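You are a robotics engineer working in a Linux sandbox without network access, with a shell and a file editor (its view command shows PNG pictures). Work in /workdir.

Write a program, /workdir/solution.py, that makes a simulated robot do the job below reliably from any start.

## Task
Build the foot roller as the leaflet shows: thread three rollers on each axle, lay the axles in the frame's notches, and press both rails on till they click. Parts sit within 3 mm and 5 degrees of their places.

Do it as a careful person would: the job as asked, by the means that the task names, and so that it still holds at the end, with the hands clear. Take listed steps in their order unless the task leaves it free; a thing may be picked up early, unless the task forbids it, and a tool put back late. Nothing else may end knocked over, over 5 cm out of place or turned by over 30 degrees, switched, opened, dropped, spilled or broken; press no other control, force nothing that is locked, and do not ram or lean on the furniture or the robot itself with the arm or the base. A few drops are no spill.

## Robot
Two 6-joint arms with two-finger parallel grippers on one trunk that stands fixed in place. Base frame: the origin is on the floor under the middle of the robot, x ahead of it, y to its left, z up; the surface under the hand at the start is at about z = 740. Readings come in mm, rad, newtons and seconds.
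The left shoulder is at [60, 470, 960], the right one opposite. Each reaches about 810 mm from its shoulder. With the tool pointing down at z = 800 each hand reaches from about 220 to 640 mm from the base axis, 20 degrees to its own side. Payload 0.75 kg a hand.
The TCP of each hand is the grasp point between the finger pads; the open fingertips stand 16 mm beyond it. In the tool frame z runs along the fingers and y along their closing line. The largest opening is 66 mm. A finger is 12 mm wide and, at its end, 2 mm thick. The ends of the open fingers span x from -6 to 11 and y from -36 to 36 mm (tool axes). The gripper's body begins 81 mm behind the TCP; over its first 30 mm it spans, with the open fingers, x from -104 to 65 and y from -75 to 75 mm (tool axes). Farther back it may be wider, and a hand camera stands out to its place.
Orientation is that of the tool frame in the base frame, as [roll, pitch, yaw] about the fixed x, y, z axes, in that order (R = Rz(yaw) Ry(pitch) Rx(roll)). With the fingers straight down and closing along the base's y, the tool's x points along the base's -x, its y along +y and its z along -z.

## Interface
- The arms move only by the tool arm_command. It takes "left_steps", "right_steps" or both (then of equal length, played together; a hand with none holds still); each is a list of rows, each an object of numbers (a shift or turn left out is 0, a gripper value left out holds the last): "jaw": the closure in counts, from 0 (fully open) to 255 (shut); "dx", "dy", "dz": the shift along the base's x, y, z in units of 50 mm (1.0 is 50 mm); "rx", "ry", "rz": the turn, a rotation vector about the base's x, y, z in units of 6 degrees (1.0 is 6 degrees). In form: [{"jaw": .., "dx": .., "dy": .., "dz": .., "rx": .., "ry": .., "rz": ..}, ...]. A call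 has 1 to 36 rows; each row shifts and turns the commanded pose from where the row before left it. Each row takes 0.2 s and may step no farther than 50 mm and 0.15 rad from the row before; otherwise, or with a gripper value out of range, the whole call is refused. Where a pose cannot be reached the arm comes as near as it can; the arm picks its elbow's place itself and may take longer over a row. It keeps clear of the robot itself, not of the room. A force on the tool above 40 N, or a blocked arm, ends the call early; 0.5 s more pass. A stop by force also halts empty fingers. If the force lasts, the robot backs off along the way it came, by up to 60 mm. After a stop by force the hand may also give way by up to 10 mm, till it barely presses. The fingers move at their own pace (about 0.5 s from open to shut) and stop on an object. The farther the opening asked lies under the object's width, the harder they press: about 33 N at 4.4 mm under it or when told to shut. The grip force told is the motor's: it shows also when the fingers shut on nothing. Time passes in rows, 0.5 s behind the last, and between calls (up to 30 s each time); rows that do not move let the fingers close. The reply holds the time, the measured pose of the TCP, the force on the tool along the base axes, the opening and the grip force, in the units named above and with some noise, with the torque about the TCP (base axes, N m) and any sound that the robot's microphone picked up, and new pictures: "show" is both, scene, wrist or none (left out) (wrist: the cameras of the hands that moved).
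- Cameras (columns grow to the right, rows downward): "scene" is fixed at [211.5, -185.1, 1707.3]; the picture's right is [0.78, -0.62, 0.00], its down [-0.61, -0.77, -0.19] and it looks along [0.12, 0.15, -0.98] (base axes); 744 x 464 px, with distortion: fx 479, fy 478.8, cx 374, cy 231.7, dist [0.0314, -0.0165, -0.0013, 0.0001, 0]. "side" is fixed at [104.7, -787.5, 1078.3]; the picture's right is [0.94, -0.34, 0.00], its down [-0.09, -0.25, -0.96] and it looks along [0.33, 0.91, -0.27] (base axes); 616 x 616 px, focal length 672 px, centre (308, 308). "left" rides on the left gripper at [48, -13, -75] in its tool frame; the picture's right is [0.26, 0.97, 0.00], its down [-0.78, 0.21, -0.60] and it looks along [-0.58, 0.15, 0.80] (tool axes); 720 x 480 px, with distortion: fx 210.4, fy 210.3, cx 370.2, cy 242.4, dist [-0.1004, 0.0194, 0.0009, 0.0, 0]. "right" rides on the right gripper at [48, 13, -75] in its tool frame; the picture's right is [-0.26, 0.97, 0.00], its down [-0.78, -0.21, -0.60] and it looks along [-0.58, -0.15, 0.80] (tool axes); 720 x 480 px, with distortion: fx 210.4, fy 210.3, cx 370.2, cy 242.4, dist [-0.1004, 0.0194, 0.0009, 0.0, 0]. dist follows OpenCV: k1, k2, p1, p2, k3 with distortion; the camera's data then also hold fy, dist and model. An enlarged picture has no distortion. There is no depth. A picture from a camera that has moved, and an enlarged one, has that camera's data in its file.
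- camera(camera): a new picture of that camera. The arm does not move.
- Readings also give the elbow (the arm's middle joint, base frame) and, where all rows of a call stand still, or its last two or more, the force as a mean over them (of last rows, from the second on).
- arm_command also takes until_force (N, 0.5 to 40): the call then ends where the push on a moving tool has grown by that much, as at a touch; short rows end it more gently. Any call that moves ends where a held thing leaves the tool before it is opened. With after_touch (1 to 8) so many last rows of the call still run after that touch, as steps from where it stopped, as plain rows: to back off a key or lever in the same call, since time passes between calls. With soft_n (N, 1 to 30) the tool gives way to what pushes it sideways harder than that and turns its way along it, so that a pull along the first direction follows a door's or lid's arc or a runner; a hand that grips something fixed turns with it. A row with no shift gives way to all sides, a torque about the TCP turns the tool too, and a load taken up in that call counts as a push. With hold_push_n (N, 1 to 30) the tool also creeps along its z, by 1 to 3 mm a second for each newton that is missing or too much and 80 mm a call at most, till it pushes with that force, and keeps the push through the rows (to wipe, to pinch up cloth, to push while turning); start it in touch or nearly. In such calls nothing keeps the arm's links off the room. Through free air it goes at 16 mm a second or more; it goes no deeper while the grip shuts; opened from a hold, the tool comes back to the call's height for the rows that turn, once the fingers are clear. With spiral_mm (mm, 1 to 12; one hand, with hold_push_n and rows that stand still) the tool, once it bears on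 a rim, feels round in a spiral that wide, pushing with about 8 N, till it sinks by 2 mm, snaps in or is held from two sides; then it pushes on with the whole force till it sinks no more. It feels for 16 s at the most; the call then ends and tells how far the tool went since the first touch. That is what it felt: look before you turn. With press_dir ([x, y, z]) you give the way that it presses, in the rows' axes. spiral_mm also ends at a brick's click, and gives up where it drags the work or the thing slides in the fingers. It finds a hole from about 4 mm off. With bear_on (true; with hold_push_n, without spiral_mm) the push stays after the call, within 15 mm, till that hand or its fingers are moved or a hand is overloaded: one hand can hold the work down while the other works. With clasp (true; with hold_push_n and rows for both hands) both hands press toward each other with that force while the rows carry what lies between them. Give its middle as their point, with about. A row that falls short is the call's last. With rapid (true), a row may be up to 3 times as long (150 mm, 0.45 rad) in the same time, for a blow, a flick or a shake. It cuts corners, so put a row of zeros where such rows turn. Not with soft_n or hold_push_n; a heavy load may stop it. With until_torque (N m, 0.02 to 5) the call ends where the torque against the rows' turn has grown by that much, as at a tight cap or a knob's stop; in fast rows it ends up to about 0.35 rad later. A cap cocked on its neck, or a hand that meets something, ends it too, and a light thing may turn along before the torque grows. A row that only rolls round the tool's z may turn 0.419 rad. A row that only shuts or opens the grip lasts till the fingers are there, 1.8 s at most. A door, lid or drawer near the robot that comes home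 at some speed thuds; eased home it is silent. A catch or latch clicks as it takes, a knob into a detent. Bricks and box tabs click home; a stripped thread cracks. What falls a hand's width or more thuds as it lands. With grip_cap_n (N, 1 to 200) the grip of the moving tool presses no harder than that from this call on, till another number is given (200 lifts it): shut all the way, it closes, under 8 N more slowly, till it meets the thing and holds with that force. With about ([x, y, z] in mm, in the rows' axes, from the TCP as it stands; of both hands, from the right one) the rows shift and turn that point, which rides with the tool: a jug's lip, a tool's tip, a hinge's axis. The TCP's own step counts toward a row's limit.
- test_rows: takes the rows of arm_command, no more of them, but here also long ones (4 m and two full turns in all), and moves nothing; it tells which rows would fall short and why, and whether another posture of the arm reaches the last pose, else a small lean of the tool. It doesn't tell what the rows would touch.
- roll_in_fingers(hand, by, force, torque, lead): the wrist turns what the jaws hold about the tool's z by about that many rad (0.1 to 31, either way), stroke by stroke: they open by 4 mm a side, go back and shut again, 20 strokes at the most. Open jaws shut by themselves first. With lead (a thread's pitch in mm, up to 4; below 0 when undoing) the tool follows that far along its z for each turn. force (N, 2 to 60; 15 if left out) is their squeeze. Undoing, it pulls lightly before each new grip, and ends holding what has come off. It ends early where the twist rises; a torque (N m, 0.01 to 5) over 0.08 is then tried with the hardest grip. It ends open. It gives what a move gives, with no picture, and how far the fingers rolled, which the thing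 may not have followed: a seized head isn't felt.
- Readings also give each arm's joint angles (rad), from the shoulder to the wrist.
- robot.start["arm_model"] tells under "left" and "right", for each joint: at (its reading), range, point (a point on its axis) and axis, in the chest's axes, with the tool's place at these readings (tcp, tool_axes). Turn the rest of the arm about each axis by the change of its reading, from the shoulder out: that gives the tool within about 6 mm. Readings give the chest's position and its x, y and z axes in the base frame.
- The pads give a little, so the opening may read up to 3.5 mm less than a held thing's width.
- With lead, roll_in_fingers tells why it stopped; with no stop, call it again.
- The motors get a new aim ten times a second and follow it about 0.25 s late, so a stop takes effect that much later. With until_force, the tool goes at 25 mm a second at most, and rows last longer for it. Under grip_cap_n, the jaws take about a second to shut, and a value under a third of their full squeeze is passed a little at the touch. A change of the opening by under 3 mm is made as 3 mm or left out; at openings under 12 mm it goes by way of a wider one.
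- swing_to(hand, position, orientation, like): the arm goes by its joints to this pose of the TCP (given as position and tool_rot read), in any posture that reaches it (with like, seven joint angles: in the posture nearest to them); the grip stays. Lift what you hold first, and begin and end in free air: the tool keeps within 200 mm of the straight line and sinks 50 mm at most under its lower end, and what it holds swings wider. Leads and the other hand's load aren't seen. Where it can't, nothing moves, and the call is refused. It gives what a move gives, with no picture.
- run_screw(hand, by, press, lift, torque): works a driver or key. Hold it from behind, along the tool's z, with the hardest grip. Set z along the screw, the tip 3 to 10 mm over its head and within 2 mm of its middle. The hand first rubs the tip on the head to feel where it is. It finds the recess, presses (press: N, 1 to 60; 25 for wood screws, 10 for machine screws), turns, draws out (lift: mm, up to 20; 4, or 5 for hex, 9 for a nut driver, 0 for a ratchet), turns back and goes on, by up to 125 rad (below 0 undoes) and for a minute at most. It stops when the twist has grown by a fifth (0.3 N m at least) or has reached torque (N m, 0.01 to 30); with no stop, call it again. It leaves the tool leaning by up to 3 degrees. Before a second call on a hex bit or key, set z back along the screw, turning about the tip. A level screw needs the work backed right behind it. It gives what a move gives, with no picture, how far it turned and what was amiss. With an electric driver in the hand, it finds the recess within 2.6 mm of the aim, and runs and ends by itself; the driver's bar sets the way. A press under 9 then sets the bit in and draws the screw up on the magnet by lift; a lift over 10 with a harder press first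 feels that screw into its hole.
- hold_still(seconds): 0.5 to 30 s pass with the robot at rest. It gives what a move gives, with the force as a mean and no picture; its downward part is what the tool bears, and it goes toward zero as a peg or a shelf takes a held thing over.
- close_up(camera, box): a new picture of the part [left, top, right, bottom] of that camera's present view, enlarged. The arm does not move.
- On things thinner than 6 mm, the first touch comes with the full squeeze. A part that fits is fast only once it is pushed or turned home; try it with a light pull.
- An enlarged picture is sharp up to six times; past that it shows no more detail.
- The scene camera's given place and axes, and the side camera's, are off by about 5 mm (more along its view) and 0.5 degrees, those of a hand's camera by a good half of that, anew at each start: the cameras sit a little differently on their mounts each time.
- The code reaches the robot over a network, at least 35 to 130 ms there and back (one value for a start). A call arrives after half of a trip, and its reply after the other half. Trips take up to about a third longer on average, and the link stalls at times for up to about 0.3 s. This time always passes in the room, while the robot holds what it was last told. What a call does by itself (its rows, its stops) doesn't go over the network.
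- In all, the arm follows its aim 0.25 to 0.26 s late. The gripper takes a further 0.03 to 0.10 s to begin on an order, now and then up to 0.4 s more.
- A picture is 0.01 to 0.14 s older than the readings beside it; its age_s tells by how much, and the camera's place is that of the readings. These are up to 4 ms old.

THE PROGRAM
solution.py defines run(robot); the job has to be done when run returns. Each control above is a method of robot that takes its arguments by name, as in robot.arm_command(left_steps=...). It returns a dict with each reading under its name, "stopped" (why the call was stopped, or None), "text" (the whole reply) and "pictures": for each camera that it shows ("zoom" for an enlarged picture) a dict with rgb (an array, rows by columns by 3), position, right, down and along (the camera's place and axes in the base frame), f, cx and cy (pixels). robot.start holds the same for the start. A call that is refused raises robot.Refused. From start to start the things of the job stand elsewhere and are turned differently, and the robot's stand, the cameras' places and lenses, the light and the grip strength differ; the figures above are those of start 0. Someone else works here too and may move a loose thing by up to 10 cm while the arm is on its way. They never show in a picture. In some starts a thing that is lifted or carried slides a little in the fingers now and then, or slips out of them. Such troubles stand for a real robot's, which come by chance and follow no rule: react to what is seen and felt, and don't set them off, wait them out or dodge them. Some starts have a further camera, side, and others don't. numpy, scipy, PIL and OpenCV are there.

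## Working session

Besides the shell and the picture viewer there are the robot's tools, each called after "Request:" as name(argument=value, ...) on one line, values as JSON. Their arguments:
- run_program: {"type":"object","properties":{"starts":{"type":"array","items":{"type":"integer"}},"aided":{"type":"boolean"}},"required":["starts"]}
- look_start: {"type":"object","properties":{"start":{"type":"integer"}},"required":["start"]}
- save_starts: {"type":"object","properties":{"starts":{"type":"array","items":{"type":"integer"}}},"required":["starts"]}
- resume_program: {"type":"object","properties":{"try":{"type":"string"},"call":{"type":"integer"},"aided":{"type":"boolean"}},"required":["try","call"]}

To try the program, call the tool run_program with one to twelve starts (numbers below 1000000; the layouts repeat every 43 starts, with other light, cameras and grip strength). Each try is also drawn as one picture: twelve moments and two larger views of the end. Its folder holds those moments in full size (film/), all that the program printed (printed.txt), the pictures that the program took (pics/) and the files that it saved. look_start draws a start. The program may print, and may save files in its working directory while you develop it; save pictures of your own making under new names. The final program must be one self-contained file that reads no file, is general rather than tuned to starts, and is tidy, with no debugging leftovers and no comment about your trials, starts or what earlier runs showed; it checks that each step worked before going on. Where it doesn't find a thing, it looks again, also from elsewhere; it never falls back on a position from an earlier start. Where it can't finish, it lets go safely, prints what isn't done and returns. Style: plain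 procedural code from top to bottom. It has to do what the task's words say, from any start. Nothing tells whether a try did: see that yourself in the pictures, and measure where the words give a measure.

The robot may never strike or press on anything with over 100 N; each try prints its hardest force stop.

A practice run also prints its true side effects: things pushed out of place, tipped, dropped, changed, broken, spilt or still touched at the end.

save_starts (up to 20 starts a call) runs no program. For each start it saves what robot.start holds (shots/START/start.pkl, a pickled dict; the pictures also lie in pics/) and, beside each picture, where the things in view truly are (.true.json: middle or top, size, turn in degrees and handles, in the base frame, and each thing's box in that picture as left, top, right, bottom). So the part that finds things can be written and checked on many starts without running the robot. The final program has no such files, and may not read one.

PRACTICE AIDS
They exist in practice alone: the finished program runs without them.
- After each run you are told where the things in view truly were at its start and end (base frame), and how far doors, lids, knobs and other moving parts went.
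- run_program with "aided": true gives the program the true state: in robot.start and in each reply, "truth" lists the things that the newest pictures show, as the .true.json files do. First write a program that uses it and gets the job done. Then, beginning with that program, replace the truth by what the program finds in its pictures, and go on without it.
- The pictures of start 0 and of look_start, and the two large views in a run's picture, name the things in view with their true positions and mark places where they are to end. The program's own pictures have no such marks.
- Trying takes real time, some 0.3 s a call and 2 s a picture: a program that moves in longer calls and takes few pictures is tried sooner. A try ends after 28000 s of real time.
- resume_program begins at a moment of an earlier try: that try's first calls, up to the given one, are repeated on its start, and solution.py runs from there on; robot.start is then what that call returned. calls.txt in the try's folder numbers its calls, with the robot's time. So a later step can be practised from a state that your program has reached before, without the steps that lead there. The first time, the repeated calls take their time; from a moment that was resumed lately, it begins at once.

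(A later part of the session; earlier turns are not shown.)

```bash
cd /workdir && cat src/i_job.py
```

```text
# ---------------------------------------------------------------- threading

ON_AXLE = (1, 0.2, 0.2, 0.01, 0.2, 0.2)
HALF_AXLE = 80
PUSHING = ((0, -20, 0), (0.3, -32, 0), (1, -44, 0), (0.3, -12, 180), (1.5, -10, 0), (4, 0, 0))


def in_groove(x, y):
    return place(W['rack']) @ pose((x, y, ROLLER_HEIGHT))


def along_rack(body):
    return between(W['rack'], body)[0, 3]


def lies_in(body, y):
    return body['on'] is W['rack'] and abs(body['T'][1, 3] - y) < 10


def rollers_in(y):
    """The loose rollers in a groove, from its closed end to its open one."""
    return sorted((roller for roller in W['rollers'] if lies_in(roller, y)), key=along_rack, reverse=True)


def pushing(radius, height):
    """Tool poses, with a cost each, at which the shut, tapering fingers touch the near end of a round thing,
    their tips at about this height over its axis."""
    holds = []
    for cost, pitch, flip in PUSHING:
        T = pose((0, 0, height + 6)) @ ry(pitch) @ rz(flip) @ DOWN @ pose((0, 0, -9.8))
        points = apply(T, surface_points(FINGERS[1], 1))
        holds.append((cost, pose((-points[points[:, 2] < radius, 0].max(), 0, 0)) @ T))
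    return holds


def push_along(y, start, end, holds, pushed):
    """Pushes along a groove with the shut fingertips. Gives the hand and how far they got."""
    options = ways(None, holds, in_groove(start, y), 0, apart=pushed, onward=(in_groove(end, y) - in_groove(start, y))[:3, 3])
    if not options:
        raise Trouble('the groove is out of reach')
    hand, tip = options[0]['hand'], options[0]['grip']
    park(other(hand))
    travel(hand, raised(in_groove(start - 11, y) @ tip, 35), gap=0)
    look(hand['camera'])
    for body in pushed:
        confirm(body)
    move(hand, in_groove(start - 11, y) @ tip, 60)
    settle(hand, in_groove(start - 11, y) @ tip, 1.2)
    for x in (end - 6, end - 2, end):
        move(hand, in_groove(x, y) @ tip, 50)
        log('  push', x, twist(inv(in_groove(x, y)) @ place(hand) @ inv(tip)))  # DEV
    reached = (between(W['rack'], hand) @ inv(tip))[0, 3]
    move(hand, in_groove(reached - 10, y) @ tip, 60)
    move(hand, raised(place(hand), 45), 100, gap=54)
    return hand, reached


def close_up_row(y, until, height=-6):
    """Pushes the rollers of a groove together towards its closed end, till the nearest one's face is at until."""
    row = rollers_in(y)
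    if row and along_rack(row[-1]) - ROLLER_LENGTH / 2 < until - 4:
        hand, reached = push_along(y, along_rack(row[-1]) - ROLLER_LENGTH / 2, until + 1, pushing(18, height), row)
        face = until if reached > until - 7 else reached
        for number, roller in enumerate(row):
            nearest, farthest = face + (len(row) - number - 0.5) * ROLLER_LENGTH, GROOVE_END - (number + 0.5) * ROLLER_LENGTH
            put(roller, pose((min(max(along_rack(roller), nearest), farthest), y, ROLLER_HEIGHT)), IN_GROOVE, W['rack'])
        look(hand['camera'])
        dev_truth(*row)  # DEV
        for roller in row:
            confirm(roller)
        if face < until:
            raise Trouble('the rollers did not close up')


def kept(y, row):
    """Those rollers of a groove that make the far part of a row."""
    found = []
    for roller in rollers_in(y):
        if len(found) < len(row) and roller['name'] == row[len(found)]:
            found.append(roller)
    return found


def rows_to_build():
    """Which row is to be made in which groove, so that the fewest rollers have to be moved."""
    rows = list(ROWS)
    for axle in W['axles']:
        if axle['row']:
            rows.remove(axle['row'])
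    free = [y for y in GROOVES if not any(lies_in(axle, y) for axle in W['axles'])]
    options = [dict(zip(grooves, rows)) for grooves in itertools.permutations(free, len(rows))]
    return max(options, key=lambda option: sum(len(kept(y, row)) for y, row in option.items()))


def move_roller(y, spares):
    """Puts one of the spare rollers into a groove, in front of those that are there."""
    if all(roller['on'] is not None for roller in spares):
        close_up_row(y, GROOVE_START + ROLLER_LENGTH + 11)
    x = min([GROOVE_END - 32] + [along_rack(roller) - ROLLER_LENGTH - 10 for roller in rollers_in(y)])
    plan = cheapest(route(roller, ways(roller, roller['grips'], in_groove(x, y), 54, flips=EITHER_WAY))
                    for roller in first_choice(spares))[0]
    roller, hand = plan['thing'], lay(plan, lambda: in_groove(x, y))
    put(roller, pose((along_rack(roller), y, ROLLER_HEIGHT)), IN_GROOVE, W['rack'])
    let_go(hand, 54)
    look(hand['camera'])
    dev_truth(roller)  # DEV
    confirm(roller)


def skewer(y):
    """Runs a bare axle into the row of rollers in a groove, as far as the fingers can follow."""
    row = rollers_in(y)
    face = GROOVE_END - len(row) * ROLLER_LENGTH
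    close_up_row(y, face)
    start = face - HALF_AXLE - 8
    axle = min((axle for axle in W['axles'] if not axle['row']),
               key=lambda axle: (axle['on'] not in W['hands'], np.linalg.norm(between(W['rack'], axle)[:3, 3])))
    puts = []
    for way in ways(axle, AXLE_GRIPS, in_groove(start, y), 24, flips=EITHER_WAY, apart=row, onward=105 * place(W['rack'])[:3, 0]):
        T = way['side'] @ way['grip']
        if T[0, 3] < -15 and T[0, 2] > -0.25:
            puts.append(way)
    plan = route(takes(axle, AXLE_GRIPS, 26, (0, 15, -15)) or takes(axle, AXLE_GRIPS, 15, FROM_ABOVE), puts, axle['width'], FROM_SIDES)
    hand = fetch(axle, plan)

    def goal(x=start):
        return in_groove(x, y) @ plan['put']['side']

    bring_over(hand, goal)
    for roller in row:
        confirm(roller)
    hover(hand, goal, 0)
    try:
        for x in np.linspace(start, face - 15 + along_rack(axle) - along_rack(hand), 8)[1:]:
            move(hand, in_hand(hand, goal(x)), 50)
            log('  x %.0f' % x, twist(inv(goal(x)) @ place(axle)), hand['force'])  # DEV
            if along_rack(axle) < x - 7:
                raise Trouble('the axle missed a bore')
    except Trouble:
        if hand['held']:
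            move(hand, in_hand(hand, goal(start - 8)), 50)
        for roller in row:
            lose(roller)
        raise
    put(axle, pose((along_rack(axle), y, ROLLER_HEIGHT)), (3, 0.3, 0.3, 0.01, 0.2, 0.2), W['rack'])
    let_go(hand, 24)
    look(hand['camera'])
    dev_truth(axle, *row)  # DEV


def push_through(axle):
    """Pushes an axle on through its rollers till both ends stand out alike. It tends to run on a little."""
    y = axle['T'][1, 3]
    row = rollers_in(y)

    def middle():
        return np.mean([along_rack(roller) for roller in row])

    for short in (1.2, 0.8, 0):
        hand, tail = push_along(y, along_rack(axle) - HALF_AXLE, middle() - HALF_AXLE - short, pushing(2, -6), row + [axle])
        put(axle, pose((tail + HALF_AXLE + 0.7, y, ROLLER_HEIGHT)), IN_GROOVE, W['rack'])
        look(hand['camera'])
        park(hand)
        look(W['scene'], place(axle)[:3, 3], 100)
        dev_truth(axle, *row)  # DEV
        if along_rack(axle) > middle() - 1.5:
            break
    if along_rack(axle) < middle() - 3.5:
        raise Trouble('the axle did not go right through')
    for roller in row:
        put(roller, pose((along_rack(roller) - along_rack(axle), 0, 0)), ON_AXLE, axle)
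    axle.update(row=tuple(roller['name'] for roller in row), width=ROLLER_WIDTH, load=0.16)


def thread_axles():
    """Lines the rollers up in the rack's grooves in the rows of the leaflet, and runs an axle through each row."""
    while not all(axle['row'] for axle in W['axles']):
        dev_ckpt('thread')  # DEV
        begun = [axle for axle in W['axles'] if axle['on'] is W['rack'] and not axle['row']]
        if begun:
            push_through(begun[0])
            continue
        rows = rows_to_build()
        wanted = {y: row[len(kept(y, row))] for y, row in rows.items() if len(kept(y, row)) < len(row)}
        if not wanted:
            skewer(min(rows))
            continue
        staying = [roller for y, row in rows.items() for roller in kept(y, row)]
        spares = [roller for roller in W['rollers'] if roller not in staying and roller['on'] not in W['axles']]
        spares = [roller for roller in spares if roller['on'] in W['hands'] and roller['name'] in wanted.values()] or spares
        y = min((y for y in wanted if any(roller['name'] == wanted[y] for roller in spares)), key=lambda y: len(rollers_in(y)))
        move_roller(y, [roller for roller in spares if roller['name'] == wanted[y]])


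# ---------------------------------------------------------------- filling the frame

NOTCHES, NOTCH_HEIGHT = (-55, 0, 55), 39
WALL_MIDDLE, WALL_HEIGHT, RAIL_HEIGHT = 79, 44, 14
NUDGED = (1, 1, 0, 0, 0, 0.5)
SET_GRIPS = ROLLER_GRIPS + grips([(-34, 1.5), (34, 1.5), (-46, 2), (46, 2)], 8)
RAIL_GRIPS = grips([(0, 0), (27.5, 0), (-27.5, 0), (55, 0.7), (-55, 0.7), (85, 1.5), (-85, 1.5)], 8, RAIL_HEIGHT)
PRESSING = [(abs(np.cos(np.radians(turn))) / 2 + pitch / 30, rz(turn) @ ry(pitch) @ DOWN @ pose((-4, 0, -15.8)))
            for turn in range(0, 360, 30) for pitch in (0, 12, 24, 36)]
PRESSING += [(cost, T @ rz(180)) for cost, T in PRESSING]


def in_notch(x):
    return place(W['frame']) @ pose((x, 0, NOTCH_HEIGHT)) @ rz(90)


def on_wall(side):
    return place(W['frame']) @ pose((0, side * WALL_MIDDLE, WALL_HEIGHT))


def sits(thing, T):
    """Whether both ends of a long thing are where they belong at this pose."""
    ends = np.abs(apply(inv(level(T)) @ place(thing), [(-75, 0, 0), (75, 0, 0)]))
    log('  sits', apply(inv(level(T)) @ place(thing), [(-75, 0, 0), (75, 0, 0)]))  # DEV
    return (np.abs(ends - (75, 0, 0)) < (3, 3, 5)).all()


def remoteness(T):
    return min(np.linalg.norm((T[:3, 3] - hand['shoulder'])[:2]) for hand in W['hands'])


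def draw_frame_near(spots):
    """Slides the frame towards the robot, as far as there is room, if these spots on it are nearly out of reach."""
    frame, farthest = W['frame'], max(map(remoteness, spots))
    rim, shapes = apply(place(frame), surface_points(FRAME)), obstacles(frame)
    rails = [(place(rail), RAIL) for rail in W['rails'] if rail['on'] is None]
    options = [dict(cost=max(farthest - 12, 603), shift=None)]
    for turn in range(120, 241, 15):
        for distance in range(5, 100, 5):
            shift = apply(rz(turn), (distance, 0, 0))
            if clearance(rim + shift, shapes) < min(clearance(rim, shapes) - 0.5, 8) or clearance(rim + shift, rails, 24) < 24:
                break
            options.append(dict(cost=max(590, *(remoteness(pose(shift) @ T) for T in spots)) + distance / 8, shift=shift))
    shift = cheapest(options)[0]['shift']
    if farthest < 615 or shift is None or any(hand['held'] for hand in W['hands']):
        return
    holds = [(cost, pose((0, side * WALL_MIDDLE, WALL_HEIGHT - (0 if rail_on(side) else RAIL_HEIGHT + 4))) @ T)
             for side in BOTH for cost, T in RAIL_GRIPS]
    for way in ways(None, holds, level(place(frame)), 28, onward=shift)[:1]:
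        hand = way['hand']
        log('DRAG', shift, farthest, way['cost'])  # DEV
        take_hold(frame, way)
        try:
            move(hand, pose(shift) @ place(hand), 40)
        finally:
            put(frame, pose((*place(frame)[:2, 3], TABLE)) @ rz(heading(place(frame))), (3, 3, 0.3, 0.1, 0.1, 2))
            let_go(hand, 28)
        look_round(hand, frame)
        dev_truth(frame)  # DEV
        confirm(frame)


def seat(thing, plan, spot, gap):
    """Brings a thing to spot(), its place on the frame. If it stays up or lands off centre, it is aimed anew."""
    hand, frame = fetch(thing, plan), W['frame']

    def goal():
        middle = np.mean([between(thing, rider)[0, 3] for rider in riders(thing)])
        return spot() @ plan['put']['side'] @ pose((-middle, 0, 0))

    loosen(frame, NUDGED)
    bring_over(hand, goal)
    confirm(frame)
    hover(hand, goal, 30)
    confirm(frame)
    for tries_left in (3, 2, 1, 0):
        hover(hand, goal, 13)
        for height in (7, 3, 0):
            move(hand, in_hand(hand, raised(goal(), height)), 40)
            log('  down', height, twist(inv(goal()) @ place(thing)), hand['force'])  # DEV
        loosen(frame, NUDGED)
        loosen(hand, 2 * DRIFT)
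        look_at_held(hand)
        if not sits(thing, spot()):
            if not tries_left:
                raise Trouble(f"the {thing['name']} does not go into its place")
            loosen(thing, (6, 0, 0, 0, 0, 0))
        elif tries_left < 2 or not thing.get('row') or abs((inv(goal()) @ place(thing))[0, 3]) < 1.1:
            break
    put(thing, between(frame, thing), (1, 1, 2, 0.5, 1, 0.5), frame)
    let_go(hand, gap)
    check_seat(hand, thing, spot)


def check_seat(hand, thing, spot):
    loosen(W['frame'], NUDGED)
    look_round(hand, thing)
    dev_truth(*riders(thing), W['frame'])  # DEV
    if astray(thing) or not sits(thing, spot()):
        lose(thing)
        raise Trouble(f"the {thing['name']} does not sit in its place")


def lay_axles():
    """Lays the axles in the notches, beginning with the one that is farthest from the hand at the rack."""
    shoulder = min((hand['shoulder'] for hand in W['hands']), key=lambda point: np.linalg.norm(point - place(W['rack'])[:3, 3]))
    for x, row in sorted(zip(NOTCHES, ROWS), key=lambda notch: -np.linalg.norm(in_notch(notch[0])[:3, 3] - shoulder)):
        laid = [axle for axle in W['axles'] if axle['on'] is W['frame']]
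        if any(abs(axle['T'][0, 3] - x) < 20 for axle in laid):
            continue
        dev_ckpt('lay')  # DEV
        if not laid:
            draw_frame_near([in_notch(x) for x in NOTCHES])
        axle = min((axle for axle in W['axles'] if axle['row'] == row and axle not in laid),
                   key=lambda axle: (axle['on'] not in W['hands'], axle['on'] is W['rack']))
        puts = ways(axle, SET_GRIPS, in_notch(x), 48, FROM_ABOVE, EITHER_WAY)
        seat(axle, route(takes(axle, SET_GRIPS, 52, FROM_ABOVE), puts, ROLLER_WIDTH, FROM_SIDES), lambda: in_notch(x), 48)


def rail_on(side):
    return next((rail for rail in W['rails'] if rail['on'] is W['frame'] and rail['T'][1, 3] * side > 0), None)


def press(rail, side):
    """Presses on a rail with the shut fingertips, harder and harder, till it clicks."""
    point = pose(((0, 0, 40, -40)[rail['presses']], 0, RAIL_HEIGHT + 2))
    options = ways(rail, PRESSING, on_wall(side) @ raised(point, 5), 0)
    if not options:
        raise Trouble('the rail is out of reach')
    hand, tip = options[0]['hand'], point @ options[0]['grip']
    park(other(hand))
    travel(hand, raised(on_wall(side) @ tip, 30), gap=0)
    loosen(W['frame'], NUDGED)
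    look_round(hand, rail)
    confirm(W['frame'])
    touch = on_wall(side) @ tip
    move(hand, raised(touch, 5), 60)
    settle(hand, raised(touch, 5))
    lead = hand['lead']
    rail['presses'] += 1
    try:
        for force in range(0, 120, 5):
            if W['clicks'] == rail['clicks']:
                hand['load'] = -force / 9.8  # the rail bears the hand up, and the joints are sent on by what they give to that
                drive(hand, [joints_for(hand, raised(touch, -3))])
                hand['lead'] = lead
                log('  press', force, (inv(on_wall(side)) @ place(hand) @ inv(tip))[:3, 3], hand['force'])  # DEV
        hand['load'] = 0.0
    except Trouble:
        hand['load'] = 0.0
        start_afresh(hand)
    rail['home'] = W['clicks'] > rail['clicks']
    move(hand, raised(touch, 35), 60)
    loosen(rail, (0.5, 0.5, 2, 0.5, 0.5, 0.3))
    loosen(W['frame'], 3 * np.array(NUDGED))
    if not rail['home']:
        check_seat(hand, rail, lambda: on_wall(side))
        if rail['presses'] == 4:
            lose(rail)
        raise Trouble('the rail has not clicked')
    look_round(hand, rail)
    dev_truth(rail, W['frame'])  # DEV


def fit_rails():
    """Sets a rail on the pins of each wall, the nearer wall first, and presses it home."""
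    for side in sorted(BOTH, key=lambda side: on_wall(side)[0, 3]):
        dev_ckpt('rail')  # DEV
        if not rail_on(side):
            draw_frame_near([on_wall(side)])
            rail = min((rail for rail in W['rails'] if rail['on'] is not W['frame']),
                       key=lambda rail: (rail['on'] not in W['hands'], np.linalg.norm(between(W['frame'], rail)[:3, 3])))
            firsts = takes(rail, RAIL_GRIPS, 34, (0,)) or takes(rail, RAIL_GRIPS, 26, (0, 10, -10, 20, -20))
            puts = ways(rail, RAIL_GRIPS, on_wall(side), 25, flips=EITHER_WAY)
            rail.update(home=False, presses=0, clicks=W['clicks'])
            seat(rail, route(firsts, puts, rail['width'], (0,)), lambda: on_wall(side), 25)
        if not rail_on(side)['home']:
            press(rail_on(side), side)


# ---------------------------------------------------------------- the job

def report():
    axles, rails = W.get('axles', []), W.get('rails', [])
    print('Not done:', len(ROWS) - sum(bool(axle['row']) for axle in axles), 'axles to thread,',
          len(ROWS) - sum(axle['on'] is W['frame'] for axle in axles), 'axles to lay,',
          len(BOTH) - sum(rail['on'] is W['frame'] and rail['home'] for rail in rails), 'rails to press on.')


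def run(robot):
    set_up(robot)
    work()  # DEV


def work():  # DEV
    for _ in range(30):
        try:
            stand_back()
            survey()
            calibrate()
            thread_axles()
            lay_axles()
            fit_rails()
            stand_back()
            print('The foot roller is built.')
            return
        except Exception as trouble:
            print('Trouble:', trouble)
            dev_trouble(trouble)  # DEV
    report()
    for hand in W['hands']:
        try:
            if hand['held']:
                set_down(hand)
            park(hand)
        except Exception as trouble:
            print('Trouble:', trouble)
```

```bash
cd /workdir && cat src/b_arm.py src/d_move.py src/e_look.py
```

```text
# ---------------------------------------------------------------- arm model

JOINTS = [0, 1, 3, 4, 5, 6]
TOOL = ry(-90) @ DOWN
ARM_ERRORS = np.r_[0.02, 0.02, 0.02, 0.05, 0.05, 0.05, 0.004, 0.008, 0.02, 0.02, 4, 4, 4]


def read_arm_model(start, hand):
    model = start['arm_model'][hand]
    points = np.array(model['point'])[JOINTS]
    upper = points[2] - points[1]
    return dict(shoulder=points[1] + start['chest position'], sense=np.sign(model['axis'][0][2]),
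                upper=np.linalg.norm(upper), fore=np.linalg.norm(points[4] - points[2]),
                wrist=np.linalg.norm(model['tcp'] - points[4]), limits=np.array(model['range'])[JOINTS],
                crank=np.arctan2(np.hypot(*upper[:2]), upper[2]) - model['at'][1])


def linkage(hand, q):
    """The tool's pose and the joints' axes and places, for an arm without errors."""
    s, elbow = hand['sense'], hand['upper'] * np.array([np.sin(hand['crank']), 0, np.cos(hand['crank'])])
    links = ((hand['shoulder'], (0, 0, s), 0), ((0, 0, 0), (0, 1, 0), 0), (elbow, (0, 1, 0), -90),
             ((0, 0, 0), (s, 0, 0), 0), ((hand['fore'], 0, 0), (0, 1, 0), 0), ((0, 0, 0), (s, 0, 0), 0))
    T, axes, places = np.eye(4), [], []
    for (shift, axis, zero), angle in zip(links, np.degrees(q)):
        T = T @ pose(shift, np.multiply(axis, angle + zero))
        axes.append(T[:3, :3] @ axis)
        places.append(T[:3, 3])
    return T @ pose((hand['wrist'], 0, 0)) @ TOOL, np.array(axes), np.array(places)


def inverse_linkage(hand, T):
    """Joint angles for a tool pose, elbow up and wrist bent down; out of reach, the elbow is straight."""
    a, b, s = hand['upper'], hand['fore'], hand['sense']
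    x, y, z = T[:3, 3] - hand['wrist'] * T[:3, 2] - hand['shoulder']
    swing, span = np.arctan2(y, x), np.clip(np.linalg.norm((x, y, z)), 50, a + b - 1e-6)
    upper = np.arctan2(np.hypot(x, y), z) - np.arccos((a * a + span * span - b * b) / (2 * a * span))
    fore = upper + np.arccos((span * span - a * a - b * b) / (2 * a * b))
    M = (rz(np.degrees(swing)) @ ry(np.degrees(fore) - 90))[:3, :3].T @ T[:3, :3] @ TOOL[:3, :3].T
    return np.array([s * swing, upper - hand['crank'], fore - upper + hand['crank'], s * np.arctan2(M[1, 0], -M[2, 0]),
                     np.arccos(np.clip(M[0, 0], -1, 1)), s * np.arctan2(M[0, 1], M[0, 2])])


def weight_torques(hand, q):
    """What gravity puts on each joint (N m), from rough link masses."""
    T, axes, places = linkage(hand, q)
    masses = ((0.8, (places[1] + places[2]) / 2, 2), (1.0, (places[2] + places[4]) / 2, 3),
              (0.9, 0.55 * places[4] + 0.45 * T[:3, 3], 6), (hand['load'], T[:3, 3], 6))
    torques = np.zeros(6)
    for mass, centre, joints in masses:
        lever = centre - places
        torques[:joints] += 0.0098 * mass * (lever[:, 0] * axes[:, 1] - lever[:, 1] * axes[:, 0])[:joints]
    return torques


def joint_errors(hand, q):
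    """How far the true joint angles lie from the read ones: a zero error each, and flex under the weight."""
    errors = W['x'][hand['errors']]
    return errors[:6] + np.r_[0, errors[6:10], 0] * weight_torques(hand, q)


def joints_for(hand, T):
    """The joint readings at which the tool truly has this pose."""
    drift = W['x'][hand['at']]
    q = inverse_linkage(hand, pose(-W['x'][hand['errors']][10:]) @ T @ inv(pose(drift[:3], drift[3:])))
    return q - joint_errors(hand, q - W['x'][hand['errors']][:6])


# ---------------------------------------------------------------- the filter

def add_unknowns(spread):
    n = len(W['x'])
    W['x'] = np.pad(W['x'], (0, len(spread)))
    W['P'] = np.pad(W['P'], (0, len(spread)))
    W['P'][n:, n:] = np.diag(np.square(spread))
    return slice(n, n + len(spread))


def add_body(name, shape, T, spread, on=None, **more):
    """A body has a pose T on another body or in the room, and six unknowns that correct it."""
    body = dict(at=add_unknowns(spread), name=name, shape=shape, T=T, on=on, lost=False, strayed=False, misses=[],
                tally=np.zeros(2), **more)
    W['bodies'].append(body)
    return body


def put(body, T, spread, on=None):
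    """Forgets what was known of a body's pose and sets it anew."""
    at = body['at']
    body.update(T=T, on=on)
    W['x'][at] = 0
    W['P'][at, :] = W['P'][:, at] = 0
    W['P'][at, at] = np.diag(np.square(spread))


def loosen(body, spread, pivot=(0, 0, 0)):
    """Allows for a body having shifted along its own axes, and turned about a point of it."""
    lever = np.eye(6)
    lever[:3, 3:] = np.radians(np.cross(np.eye(3), pivot))
    W['P'][body['at'], body['at']] += lever * np.square(spread) @ lever.T


def place(body):
    """A body's estimated pose in the room."""
    error = W['x'][body['at']]
    T = body['T'] @ pose(error[:3], error[3:])
    return T if body['on'] is None else place(body['on']) @ T


def rides_on(body, other):
    return body is other or (body['on'] is not None and rides_on(body['on'], other))


def riders(body):
    """A body and all that rides on it."""
    return [other for other in W['bodies'] if rides_on(other, body)]


def lose(body):
    """Marks a body as one to be looked for, and notes where it was missed."""
    if body['on'] not in W['hands']:
        body['misses'].append(place(body)[:2, 3])
    put(body, place(body), np.ones(6))
    body['strayed'] = True
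    for rider in riders(body):
        rider['lost'] = True


def between(a, b):
    """The pose of b in the axes of a."""
    return inv(place(a)) @ place(b)


def sensitivity(body):
    """How the unknowns move a body: its shift at the room's origin, and its turn in rad."""
    S = np.zeros((6, len(W['x']))) if body['on'] is None else sensitivity(body['on'])
    T = place(body)
    spin = np.radians(T[:3, :3])
    S[:, body['at']] = np.block([[T[:3, :3], np.cross(T[:3, 3], spin.T).T], [np.zeros((3, 3)), spin]])
    if 'errors' in body:
        joints = np.vstack([np.cross(body['places'], body['axes']).T, body['axes'].T])
        S[:, body['errors']] = np.hstack([joints, (joints * weight_torques(body, body['q']))[:, 1:5], np.eye(6)[:, :3]])
    return S


def set_arms():
    """Poses the arms and fingers by their last readings and the errors known so far."""
    for hand in W['hands']:
        shift = W['x'][hand['errors']][10:]
        T, hand['axes'], places = linkage(hand, hand['q'] + joint_errors(hand, hand['q']))
        hand['T'], hand['places'] = pose(shift) @ T, places + shift
        for side, finger in zip(BOTH, hand['fingers']):
            finger['T'] = pose((0, side * hand['gap'] / 2, 0))


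def camera_pose(picture):
    T = np.eye(4)
    u, _, v = np.linalg.svd(np.transpose([picture['right'], picture['down'], picture['along']]))
    T[:3, :3], T[:3, 3] = u @ v, picture['position']
    return T


def read_pose(reply, name):
    roll, pitch, yaw = np.degrees(reply[name + '_tool_rot'])
    return pose(reply[name + '_position']) @ rz(yaw) @ ry(pitch) @ rx(roll)


def read_joints(reply, hand):
    """The tool's pose is read more finely than the joints, so their angles are reckoned back from it."""
    coarse = np.array(reply[hand['name'] + '_joint angles'])[JOINTS]
    fine = inverse_linkage(hand, read_pose(reply, hand['name']))
    return fine if np.abs(fine - coarse).max() < 0.03 else coarse


DRIFT = np.array([0.7, 0.7, 0.7, 0.15, 0.15, 0.15])


def set_up(robot):
    start = robot.start
    W.clear()
    W.update(robot=robot, x=np.zeros(0), P=np.zeros((0, 0)), bodies=[], hands=[], photos={}, clicks=0,
             setbacks=0, dice=np.random.default_rng(0))
    for name in HANDS:
        hand = add_body(name, PALM, np.eye(4), DRIFT, load=0.0, held=None, watching=False, calibrated=False,
                        gap=start[name + '_finger_gap'], errors=add_unknowns(ARM_ERRORS), **read_arm_model(start, name))
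        hand['q'] = read_joints(start, hand)
        start_afresh(hand)
        picture = start['pictures'][name]
        hand['camera'] = add_body(name, [], inv(read_pose(start, name)) @ camera_pose(picture),
                                  (3, 3, 3, 0.3, 0.3, 0.3), hand, lens=picture)
        hand['fingers'] = [add_body('finger', FINGERS[side], np.eye(4), (0.1, 0.2, 0.1, 0.1, 0.1, 0.1), hand)
                           for side in BOTH]
        W['hands'].append(hand)
    picture = start['pictures']['scene']
    W['scene'] = add_body('scene', [], camera_pose(picture), (5, 5, 10, 0.5, 0.5, 0.5), lens=picture)
    set_arms()


# ---------------------------------------------------------------- moving

FRICTION = np.array([2.2, 6.5, 3, 2, 3, 2]) * 1e-3
FRICTION_BY_LOAD = 1e-3
SAG = np.array([0, 3, 3, 10, 10, 0]) * 1e-3


def listen(reply):
    W['clicks'] += any(word in str(reply.get('heard')) for word in ('snap', 'click'))
    return reply


def take_readings(reply):
    """Follows the arms. The farther one has moved, the less its last drift tells about its present one."""
    for hand in W['hands']:
        q = read_joints(reply, hand)
        change = np.abs(q - hand['q']).max()
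        keep = np.exp(-change / 0.5) * (0.9 if change > 0.001 else 1)
        at = hand['at']
        W['x'][at] *= keep
        W['P'][at, :] *= keep
        W['P'][:, at] *= keep
        loosen(hand, DRIFT * np.sqrt(1 - keep ** 2))
        hand.update(q=q, gap=reply[hand['name'] + '_finger_gap'])
        hand['force'] = np.array(reply[hand['name'] + '_ft_force'])  # DEV
    set_arms()
    W['photos'].clear()
    dev_held(reply)  # DEV


def command(hand, rows, **options):
    """Plays rows, and checks that the arm was not stopped and that nothing has left the fingers."""
    reply = listen(W['robot'].arm_command(**{hand['name'] + '_steps': rows}, **options))
    take_readings(reply)
    if reply['stopped']:
        start_afresh(hand)
    for holder in W['hands']:
        thing = holder['held']
        if thing and holder['gap'] < thing['width'] - 5:
            holder.update(held=None, load=0.0)
            lose(thing)
            set_gap(holder, thing['width'] + 10)
            raise Trouble(f"the {thing['name']} slipped out of the fingers")
    if reply['stopped']:
        raise Trouble(reply['stopped'])


def jaw(gap):
    return {'jaw': int(np.clip(round((66.1 - gap) * 255 / 66.1), 0, 255))}


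def set_gap(hand, gap):
    """Opens the fingers that wide, or shuts them for a gap of 0."""
    command(hand, [jaw(gap), {}])


def give(hand, q, way):
    """How far the joints rest from their command after moving that way: by friction, and sagging under the weight."""
    torques = weight_torques(hand, q)
    return way * (FRICTION + FRICTION_BY_LOAD * np.abs(torques)) - SAG * torques


def start_afresh(hand):
    """At the start and after a stop, the commanded pose is the measured one."""
    hand.update(aim=linkage(hand, hand['q'])[0], rest=hand['q'], way=np.zeros(6), lead=-give(hand, hand['q'], 0))


def drive(hand, path, gap=None, **options):
    """Leads the joints through these readings, making up for their give, and learns from where they come to rest."""
    rows, before, way, T = [], hand['rest'], hand['way'], hand['aim']
    for q in path:
        moving = np.abs(q - before) > 0.0006
        way, before = np.where(moving, np.sign(q - before), way), np.where(moving, q, before)
        ahead = linkage(hand, before + hand['lead'] + give(hand, q, way))[0]
        step = np.r_[(ahead - T)[:3, 3] / 50, twist(ahead @ inv(T))[3:] / 6]
        parts = int(max(np.linalg.norm(step[:3]), np.linalg.norm(step[3:]) / 1.4)) + 1
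        rows += [dict(zip(('dx', 'dy', 'dz', 'rx', 'ry', 'rz'), (step / parts).tolist()))] * parts
        T = ahead
    rows.append({})
    if gap is not None:
        rows[0] = dict(rows[0], **jaw(gap))
    dev_drive(hand, path, T, way, len(rows))  # DEV
    hand['aim'] = T
    for first in range(0, len(rows), 36):
        command(hand, rows[first:first + 36], **options)
    hand.update(way=way, rest=hand['q'], lead=hand['lead'] + 0.7 * np.clip(before - hand['q'], -0.04, 0.04))
    dev_driven(hand)  # DEV


def bearing(hand, point):
    return np.degrees(np.arctan2(*(point - hand['shoulder'])[1::-1]))


def attitude(hand, T):
    """A tool pose as the wrist's place on the plan, the tool's height, its turn, its sideways lean and its forward lean."""
    M, wrist = (T @ DOWN)[:3, :3], backed(T, hand['wrist'])[:3, 3]
    turn, lean, pitch = np.degrees([np.arctan2(-M[0, 1], M[1, 1]), np.arcsin(M[2, 1]), np.arctan2(-M[2, 0], M[2, 2])])
    ahead = bearing(hand, wrist)
    return np.r_[wrist[:2], T[2, 3], ahead + wrapped(turn - ahead), lean, pitch]


def tool_pose(hand, a):
    R = rz(a[3]) @ rx(a[4]) @ ry(a[5]) @ DOWN
    return pose(a[:3] + hand['wrist'] * R[:3, 2] * (1, 1, 0)) @ R


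def move(hand, goal, speed=150, **options):
    """Takes the tool to a pose, starting and ending gently. The wrist goes straight, and a held thing stays level."""
    a, b = attitude(hand, place(hand)), attitude(hand, goal)
    length = max(np.linalg.norm((b - a)[:3]), 4 * np.linalg.norm((b - a)[3:]))
    count = int(length / (0.2 * speed) + np.sqrt(length) / 4) + 1
    shares = np.arange(1, count + 1) / count
    shares = 0.3 * shares + 0.35 * (1 - np.cos(np.pi * shares))
    drive(hand, [joints_for(hand, tool_pose(hand, a + share * (b - a))) for share in shares], **options)
    if np.linalg.norm((place(hand) - goal)[:3, 3]) > 30:
        start_afresh(hand)
        raise Trouble(f"the {hand['name']} hand did not get where it was sent")


def settle(hand, goal, within=1.0, tries=5):
    """Corrects the tool's pose till it is near enough; its height matters less than its place on the plan."""
    blocked = 0
    for _ in range(tries):
        error = np.r_[(goal - place(hand))[:3, 3], twist(inv(place(hand)) @ goal)[3:]]
        if np.linalg.norm(error * (1, 1, 0.5, 1.2, 1.2, 1.2)) <= within:
            break
        blocked = blocked + 1 if np.linalg.norm(error[:3]) > 7 else 0
        if blocked > 2:
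            raise Trouble(f"something is in the way of the {hand['name']} hand")
        drive(hand, [joints_for(hand, goal)])


TRAVEL_HEIGHT = TABLE + 118


def travel(hand, goal, speed=200, **options):
    """Goes to a pose above everything on the table, rising first if need be."""
    here = place(hand)
    if np.linalg.norm(attitude(hand, goal) - attitude(hand, here)) > 30:
        if here[2, 3] < TRAVEL_HEIGHT - 20:
            move(hand, raised(here, TRAVEL_HEIGHT - here[2, 3]), speed)
        if goal[2, 3] < TRAVEL_HEIGHT - 20:
            move(hand, raised(goal, TRAVEL_HEIGHT - goal[2, 3]), speed, **options)
    move(hand, goal, speed, **options)


def other(hand):
    return W['hands'][hand is W['hands'][0]]


def park(hand):
    """Takes a hand out of the other's way and out of the scene camera's view."""
    pitch = attitude(hand, place(hand))[5] if hand['held'] else 0
    rest = tool_pose(hand, np.r_[hand['shoulder'] + (215, 60 * hand['sense'], -10), 0, 0, pitch])
    hand['watching'] = False
    if np.linalg.norm((place(hand) - rest)[:3, 3]) > 30:
        travel(hand, rest)


# ---------------------------------------------------------------- looking

def photo(camera, focus=None, radius=0):
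    """A picture since the arms last moved, enlarged round a point of the room if one is given and in view."""
    name, lens, corners = camera['name'], camera['lens'], ()
    local = None if focus is None else apply(inv(place(camera)), focus)
    if local is not None and in_picture(lens, local):
        size = np.array(lens['rgb'].shape[1::-1])
        half = size * max(radius * lens['f'] / np.linalg.norm(local) / size[1], 1 / 12)
        if half[1] < 0.45 * size[1]:
            centre = np.clip(project(lens, local), half, size - half)
            corners = tuple(np.r_[centre - half, centre + half].round().astype(int).tolist())
    if (name, corners) not in W['photos']:
        reply = W['robot'].close_up(camera=name, box=list(corners)) if corners else W['robot'].camera(camera=name)
        picture = listen(reply)['pictures']['zoom' if corners else name]
        W['photos'][name, corners] = dict(picture, features=cv2.GaussianBlur(features(picture['rgb']), (0, 0), 0.7))
    return W['photos'][name, corners]


def likeness(tally):
    """The share of outline points that lie on an edge; with few points it tends to a half."""
    shown, matched = np.reshape(tally, (-1, 2)).sum(0)
    return (matched + 3) / (shown + 6)


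def look(camera, focus=None, radius=0, retries=0):
    """Updates the filter from a new picture, leaving out the bodies whose outline is not where it should be.
    A poor fit may be tried again from other starting values."""
    picture = photo(camera, focus, radius)
    bodies = [body for body in W['bodies'] if not body['lost'] and any(part['kind'] != UNKNOWN for part in body['shape'])]
    result = fit(picture, camera, bodies)
    for start in W['dice'].normal(size=(retries, len(W['x']))):
        if min(map(likeness, result['tally'])) < 0.42:
            result = max(result, fit(picture, camera, bodies, start), key=lambda option: likeness(option['tally']))
    dev_after(picture, camera, bodies, *result['tally'].T)  # DEV
    for body, tally in zip(bodies, result['tally']):
        body['tally'] = tally
    sound = [body for body in bodies if likeness(body['tally']) > 0.3]
    if len(sound) < len(bodies):
        result = fit(picture, camera, sound)
    W['P'] = result['P']
    adopt(result['x'])


def astray(thing):
    """Whether the last picture showed something else where the thing should be."""
    return likeness([body['tally'] for body in riders(thing)]) < 0.36


def confirm(thing):
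    if astray(thing) and thing['on'] not in W['hands']:
        lose(thing)
        raise Trouble(f"the {thing['name']} is no longer where it was")
```

```bash
cd /workdir && cat src/f_plan.py src/h_act.py
```

```text
# ---------------------------------------------------------------- planning

def surface_points(shape, spacing=6):
    """Points along the edges of a shape."""
    return np.vstack([np.linspace(a, b, int(np.linalg.norm(b - a) / spacing) + 2) for part in shape for a, b in part['ends']])


EITHER_WAY = (0, 180)
PALM_POINTS = surface_points(PALM, 12)
FINGER_POINTS = {side: surface_points(FINGERS[side], 5) for side in BOTH}


def gripper_points(gap):
    return np.vstack([PALM_POINTS] + [FINGER_POINTS[side] + (0, side * gap / 2, 0) for side in BOTH])


def gripper_shapes(T, gap):
    return [(T, PALM)] + [(T @ pose((0, side * gap / 2, 0)), FINGERS[side]) for side in BOTH]


def clearance(points, shapes, enough=10):
    """About how far the points keep from the shapes, up to enough."""
    least = enough
    for T, shape in shapes:
        local = apply(inv(T), points)
        for part in shape:
            near = local[np.linalg.norm(local - part['middle'], axis=1) < part['radius'] + enough]
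            if len(near):
                least = min(least, (near @ part['planes'][:, :3].T + part['planes'][:, 3]).max(1).min())
    return least


def things(*apart):
    """The things on the table, apart from some."""
    return [body for body in W['bodies']
            if not body['lost'] and not any(rides_on(body, other) for other in (*apart, *W['hands']))]


def obstacles(*apart):
    return [(place(body), body['shape']) for body in things(*apart)] + [(np.eye(4), TRUNK)]


def room_for(points, shapes):
    return min(points[:, 2].min() - TABLE, clearance(points[points[:, 2] < TABLE + 105], shapes))


def strain(hand, T):
    """How awkward a tool pose is for the arm, which is least steady when stretched; infinite beyond its reach."""
    q = joints_for(hand, T)
    spare = np.array([hand['limits'][1, 1] - 0.025 - q[1], q[2] - hand['crank'] - 0.18, hand['limits'][2, 1] - 0.3 - q[2],
                      q[4] - 0.25, 2.0 - q[4], 2.8 - abs(q[5]), 2.0 - abs(q[3])])
    if spare.min() < 0:
        return np.inf
    return (0.03 / (spare + 0.04)).sum() + 12 * max(0.7 - spare[1], 0) ** 2 + 0.15 * abs(q[5]) + 4 * (1 + T[2, 2])


def grips(offsets, depth):
    """Tool poses on a thing that lies along its x axis, the fingertips going depth past that axis.
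    Offsets along the thing come with a cost each."""
    return [(cost, pose((offset, 0, 0)) @ ry(pitch) @ rz(flip) @ DOWN @ pose((-4, 0, depth - 15.8)))
            for offset, cost in offsets for pitch in (0, 12, -12, 24, -24, 36, -36) for flip in EITHER_WAY]


FROM_ABOVE = (0, 12, -12, 24, -24, 36, -36)
FROM_SIDES = (25, -25, 38, -38, 50, -50, 62, -62)
# How each kind of thing is handled: its width and mass, the opening and the leans to take it, and those to pass it on.
ROLLER = dict(width=40, load=0.03, opening=54, leans=FROM_ABOVE, passing=FROM_SIDES, grips=grips([(0, 0)], 8))
BARE_AXLE = dict(width=8, load=0.06, opening=26, leans=(0, 15, -15), passing=FROM_SIDES, row=None,
                 grips=grips([(0, 0), (28, 0), (-28, 0)], 7))
FULL_AXLE = dict(width=40, load=0.16, opening=52, leans=FROM_ABOVE, passing=FROM_SIDES,
                 grips=grips([(0, 0), (-34, 1.5), (34, 1.5), (-46, 2), (46, 2)], 8))
RAIL = dict(width=16, load=0.03, opening=34, leans=(0,), passing=(0,), roll=0,
            grips=grips([(0, 0), (27.5, 0), (-27.5, 0), (55, 0.7), (-55, 0.7), (85, 1.5), (-85, 1.5)], 1))


def cheapest(options):
    return sorted(options, key=lambda option: option['cost'])


def ways(thing, holds, spot, gap, leans=(0,), flips=(0,), apart=(), onward=(0, 0, 0), squeeze=0):
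    """The workable ways for either hand to hold a thing that is at a spot, cheapest first. The thing may be flipped end
    for end, and be held from the side at one of the leans. The hand must be able to go onward by the given shift.
    With squeeze, the fingers go that much less deep and may nudge other things that far.
    After setbacks the costs are shuffled, so that other ways get their turn."""
    found, points, shapes = [], gripper_points(gap), obstacles(thing, *apart)
    free = [hand for hand in W['hands'] if hand['held'] in (None, thing)]
    for hand, (extra, grip), flip in itertools.product(free, holds, flips):
        options = []
        for lean in leans:
            side = rz(flip) @ rx(lean) @ pose((0, 0, squeeze))
            T = spot @ side @ grip
            cost = strain(hand, T)
            if cost < np.inf:
                cost += extra + abs(lean) / 100 + 0.1 * strain(hand, raised(T, 80)) + 0.2 * strain(hand, pose(onward) @ T)
                room = room_for(apply(T, points), shapes)
                if cost < np.inf and room > 0.5 - 1.5 * squeeze:
                    cost += 3 / max(room, 0.5) + 3 * max(0.5 - room, 0) + W['dice'].random() * max(W['setbacks'] - 1, 0)
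                    options.append(dict(cost=cost, hand=hand, grip=grip, side=side, tool=T, gap=gap))
        found += cheapest(options)[:1]
    return cheapest(found)


def takes(thing):
    """The way in which a thing is held already, or else ever tighter ways to take it from where it lies."""
    if thing['on'] in W['hands']:
        yield [dict(cost=0, hand=thing['on'], grip=thing['on']['grip'])]
        return
    spot, leans = level(place(thing)), thing['leans'] + (12, -12, 24, -24)
    yield ways(thing, thing['grips'], spot, thing['opening'], thing['leans'])
    yield ways(thing, thing['grips'], spot, thing['width'] + 8, leans)
    yield ways(thing, thing['grips'], spot, thing['width'] + 6, leans, squeeze=3)


def meeting(firsts, seconds, width, leans):
    """The best way to pass a thing from the hand that takes it to the other one, which puts it down."""
    middle = sum(hand['shoulder'] for hand in W['hands']) / 2 * (1, 1, 0) + (0, 0, TRAVEL_HEIGHT + 5)
    spots = [pose(middle + (ahead, 0, 0)) @ rz(turn) for ahead in (270, 340) for turn in range(0, 360, 20)]
    given, taken = [np.array([[[way['cost'] + strain(way['hand'], T @ rx(sign * lean) @ way['grip']) for T in spots]
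                               for lean in leans] for way in options]) for options, sign in ((firsts, 1), (seconds, -1))]
    costs, best, gap = given[:, None] + taken, dict(cost=np.inf), width + 22
    least = costs.min(3)
    for i, j, k in zip(*np.unravel_index(least.argsort(None), least.shape)):
        if least[i, j, k] + 0.5 >= best['cost']:
            break
        room = clearance(apply(rx(-leans[k]) @ seconds[j]['grip'], gripper_points(gap)),
                         gripper_shapes(rx(leans[k]) @ firsts[i]['grip'], gap), 30)
        if room > 10 and least[i, j, k] + 15 / room < best['cost']:
            T = spots[costs[i, j, k].argmin()]
            best = dict(cost=least[i, j, k] + 15 / room, take=firsts[i], put=seconds[j],
                        given=T @ rx(leans[k]), taken=T @ rx(-leans[k]))
    return best


def route(thing, puts, passing=None):
    """The cheapest route for a thing to one of the puts: by one hand, or from hand to hand at one of the passing leans.
    If these are given, it has to be passed on."""
    routes, leans = [dict(cost=np.inf)], passing or thing['passing']
    for firsts in takes(thing):
        routes += [dict(cost=take['cost'] + put['cost'], take=take, put=put) for take in firsts for put in puts
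                   if take['hand'] is put['hand'] and np.array_equal(take['grip'], put['grip']) and not passing]
        for giver in W['hands']:
            own = [way for way in firsts if way['hand'] is giver][:180 // len(leans)]
            others = [way for way in puts if way['hand'] is not giver][:180 // len(leans)]
            if own and others and all(known['cost'] > own[0]['cost'] + others[0]['cost'] + 4 for known in routes):
                passed = meeting(own, others, thing['width'], leans)
                routes.append(dict(passed, cost=passed['cost'] + 1))
        if cheapest(routes)[0]['cost'] < 15:
            break
    return dict(cheapest(routes)[0], thing=thing)


def first_choice(candidates):
    """Of things that would do, one that is in a hand, else those that have strayed and may be in the way, else all."""
    return ([thing for thing in candidates if thing['on'] in W['hands']]
            or [thing for thing in candidates if thing['strayed'] and W['setbacks'] < 4] or candidates)


# ---------------------------------------------------------------- handling things

def take_post(hand, T):
    """Brings the free hand's camera to where it sees a thing with this pose from the side."""
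    busy, point, options = other(hand), T[:3, 3], []
    blockers = (gripper_shapes(place(busy), 60) + gripper_shapes(raised(place(busy), -55), 60)
                + [(np.eye(4), arm_links(busy))])
    for side, height, distance in itertools.product(range(-75, 76, 25), (22, 32, 45), (220, 290, 370, 460)):
        sight = rz(bearing(hand, point) + side) @ ry(height)
        post = pose(point) @ sight @ pose((-distance, 0, 0)) @ ry(20) @ TOOL @ pose(-hand['camera']['T'][:3, 3])
        cost = strain(hand, post) + distance / 200 + height / 40 + 3 * (sight[:3, 0] @ T[:3, 0]) ** 2
        options.append(dict(cost=cost, post=post))
    for option in cheapest(options) * (hand['held'] is None):
        points = apply(option['post'], gripper_points(66))
        if option['cost'] < np.inf and points[:, 2].min() > TABLE + 75 and clearance(points, blockers, 50) >= 50:
            log('  post', attitude(hand, option['post']), '%.1f' % option['cost'])  # DEV
            travel(hand, option['post'], gap=66)
            hand['watching'] = True
            return


def look_round(hand, thing, retries=0):
    """Looks at a thing with the watching hand, from above and with this hand. The views are judged together."""
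    views, tallies = [(other(hand)['camera'], 90)] * other(hand)['watching'] + [(W['scene'], 130), (hand['camera'], np.inf)], 0
    for camera, radius in views:
        look(camera, place(thing)[:3, 3], radius, retries)
        tallies += np.array([body['tally'] for body in W['bodies']])
    for body, tally in zip(W['bodies'], tallies):
        body['tally'] = tally


def look_at_held(hand, slide=2):
    """Finds the held thing anew, as it may have slid between the pads, and its rollers along it."""
    thing = hand['held']
    for spread, retries in ((slide, 0), (6, 8)):
        loosen(thing, (spread, 0, spread, 0, 1.5 * spread, 0), between(thing, hand)[:3, 3])
        for rider in riders(thing):
            loosen(rider, (spread / 3, 0, 0, 0, 0, 0))
        look_round(hand, thing, retries)
        dev_truth(thing)  # DEV
        if not astray(thing):
            return


def in_hand(hand, T):
    """The tool pose that gives the held thing this pose."""
    return T @ inv(between(hand, hand['held']))


def grasp(hand, thing, side, grip):
    """Goes in by stages, looking at each, and shuts the fingers on the thing, from the side that is given as a roll."""
    for distance, within in ((24, 1.5), (0, 1.0)):
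        look(hand['camera'])
        if astray(thing) and (thing['strayed'] or thing['on'] in W['hands']):
            loosen(thing, (6, 2, 6, 0, 6, 2))
            look(hand['camera'], retries=12)
        confirm(thing)
        spot = level(place(thing)) @ side
        move(hand, backed(spot @ grip, distance), 80)
        settle(hand, backed(spot @ grip, distance), within)
    miss, opening = (grip @ between(hand, thing))[:3, 3], hand['gap']
    set_gap(hand, 0)
    log('  grasp', hand['name'], thing['name'], 'miss', miss, 'gap', hand['gap'])  # DEV
    if abs(hand['gap'] + 1.2 - thing['width']) > 3.5:
        if thing['on'] not in W['hands']:
            lose(thing)
        set_gap(hand, opening)
        raise Trouble(f"the {thing['name']} did not come between the fingers")
    put(thing, inv(grip) @ pose(miss * (1, 0, 1)), (2, 0.4, 1.5, 0.05, 0.5, 0.7), hand)
    loosen(thing, (0, 0, 0, 0, 1.5, 0), grip[:3, 3])
    thing['misses'].clear()
    hand.update(held=thing, grip=grip, load=thing['load'])


def let_go(hand, gap, distance=50):
    """Opens the fingers and draws the hand back."""
    hand.update(held=None, load=0.0)
    set_gap(hand, gap)
    move(hand, backed(place(hand), distance), 100)


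def take_hold(thing, way):
    hand = way['hand']
    park(other(hand))
    travel(hand, backed(way['tool'], 60), gap=way['gap'])
    doubt_place(thing)
    grasp(hand, thing, way['side'], way['grip'])


def hand_over(thing, plan):
    """Passes the held thing on in the air. Its poses for the two hands differ only by a roll."""
    giver, taker, grip = plan['take']['hand'], plan['put']['hand'], plan['put']['grip']
    gap = thing['width'] + 22
    park(taker)
    travel(giver, in_hand(giver, plan['given']), 120)
    look_at_held(giver)
    settle(giver, in_hand(giver, plan['given']), 3)
    side = inv(level(place(thing))) @ place(thing) @ inv(plan['given']) @ plan['taken']
    travel(taker, backed(level(place(thing)) @ side @ grip, 140), gap=gap)
    move(taker, backed(level(place(thing)) @ side @ grip, 70))
    loosen(thing, (1, 0, 1, 0, 1, 0))
    grasp(taker, thing, side, grip)
    let_go(giver, gap, 70)
    look(giver['camera'])
    move(giver, backed(place(giver), 60))
    park(giver)


def fetch(plan):
    """Gets a thing into the hand that is to put it down."""
    thing = plan['thing']
    if plan['cost'] == np.inf:
        if thing['on'] not in W['hands']:
            lose(thing)
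        raise Trouble(f"the {thing['name']} cannot be brought to its place")
    dev_plan(thing, plan)  # DEV
    hand = plan['take']['hand']
    if hand['held'] is None:
        take_hold(thing, plan['take'])
        if not thing['strayed'] or 'origin' not in thing:
            thing['origin'] = level(place(thing))
        move(hand, raised(place(hand), 55), 80)
    if 'given' in plan:
        hand_over(thing, plan)
    park(other(plan['put']['hand']))
    return plan['put']['hand']


def bring_over(hand, goal, watched=True):
    """Carries the held thing to above goal(), its pose to be."""
    travel(hand, in_hand(hand, raised(goal(), 55)), 150)
    if watched:
        take_post(other(hand), goal())
    look_at_held(hand)


def hover(hand, goal, height):
    """Holds the thing that high over goal(), looks and corrects."""
    move(hand, in_hand(hand, raised(goal(), height)), 80)
    settle(hand, in_hand(hand, raised(goal(), height)), 1.5)
    look_at_held(hand, 0.7)
    settle(hand, in_hand(hand, raised(goal(), height)), 0.8)
    log('  over', height, twist(inv(raised(goal(), height)) @ place(hand['held'])))  # DEV


def stand_back():
    """Draws the empty hands out of whatever they are in, and parks both."""
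    for hand in sorted(W['hands'], key=lambda hand: hand['held'] is not None):
        if hand['held'] is None and place(hand)[2, 3] < TRAVEL_HEIGHT + 40 and not hand['watching']:
            move(hand, backed(place(hand), 50), 80)
        park(hand)


def lay(plan, spot):
    """Takes a thing by a plan to spot() and lowers it there. Gives the hand that holds it."""
    hand = fetch(plan)

    def goal():
        return spot() @ plan['put']['side']

    bring_over(hand, goal, watched=False)
    hover(hand, goal, 12)
    move(hand, in_hand(hand, raised(goal(), 0.5)), 60)
    return hand


def set_down(thing):
    """Puts a held thing back where it came from, or else lowers it till it touches, and lets go of it."""
    plan = route(thing, ways(thing, thing['grips'], thing['origin'], thing['width'] + 8, thing['leans'], EITHER_WAY))
    hand = thing['on']
    if plan['cost'] < np.inf and W['setbacks'] < 6:
        hand = lay(plan, lambda: thing['origin'])
    else:
        take_readings(W['robot'].arm_command(**{hand['name'] + '_steps': [{'dz': -0.15}] * 36}, until_force=15))
        start_afresh(hand)
    lose(thing)
    let_go(hand, thing['width'] + 8)
```

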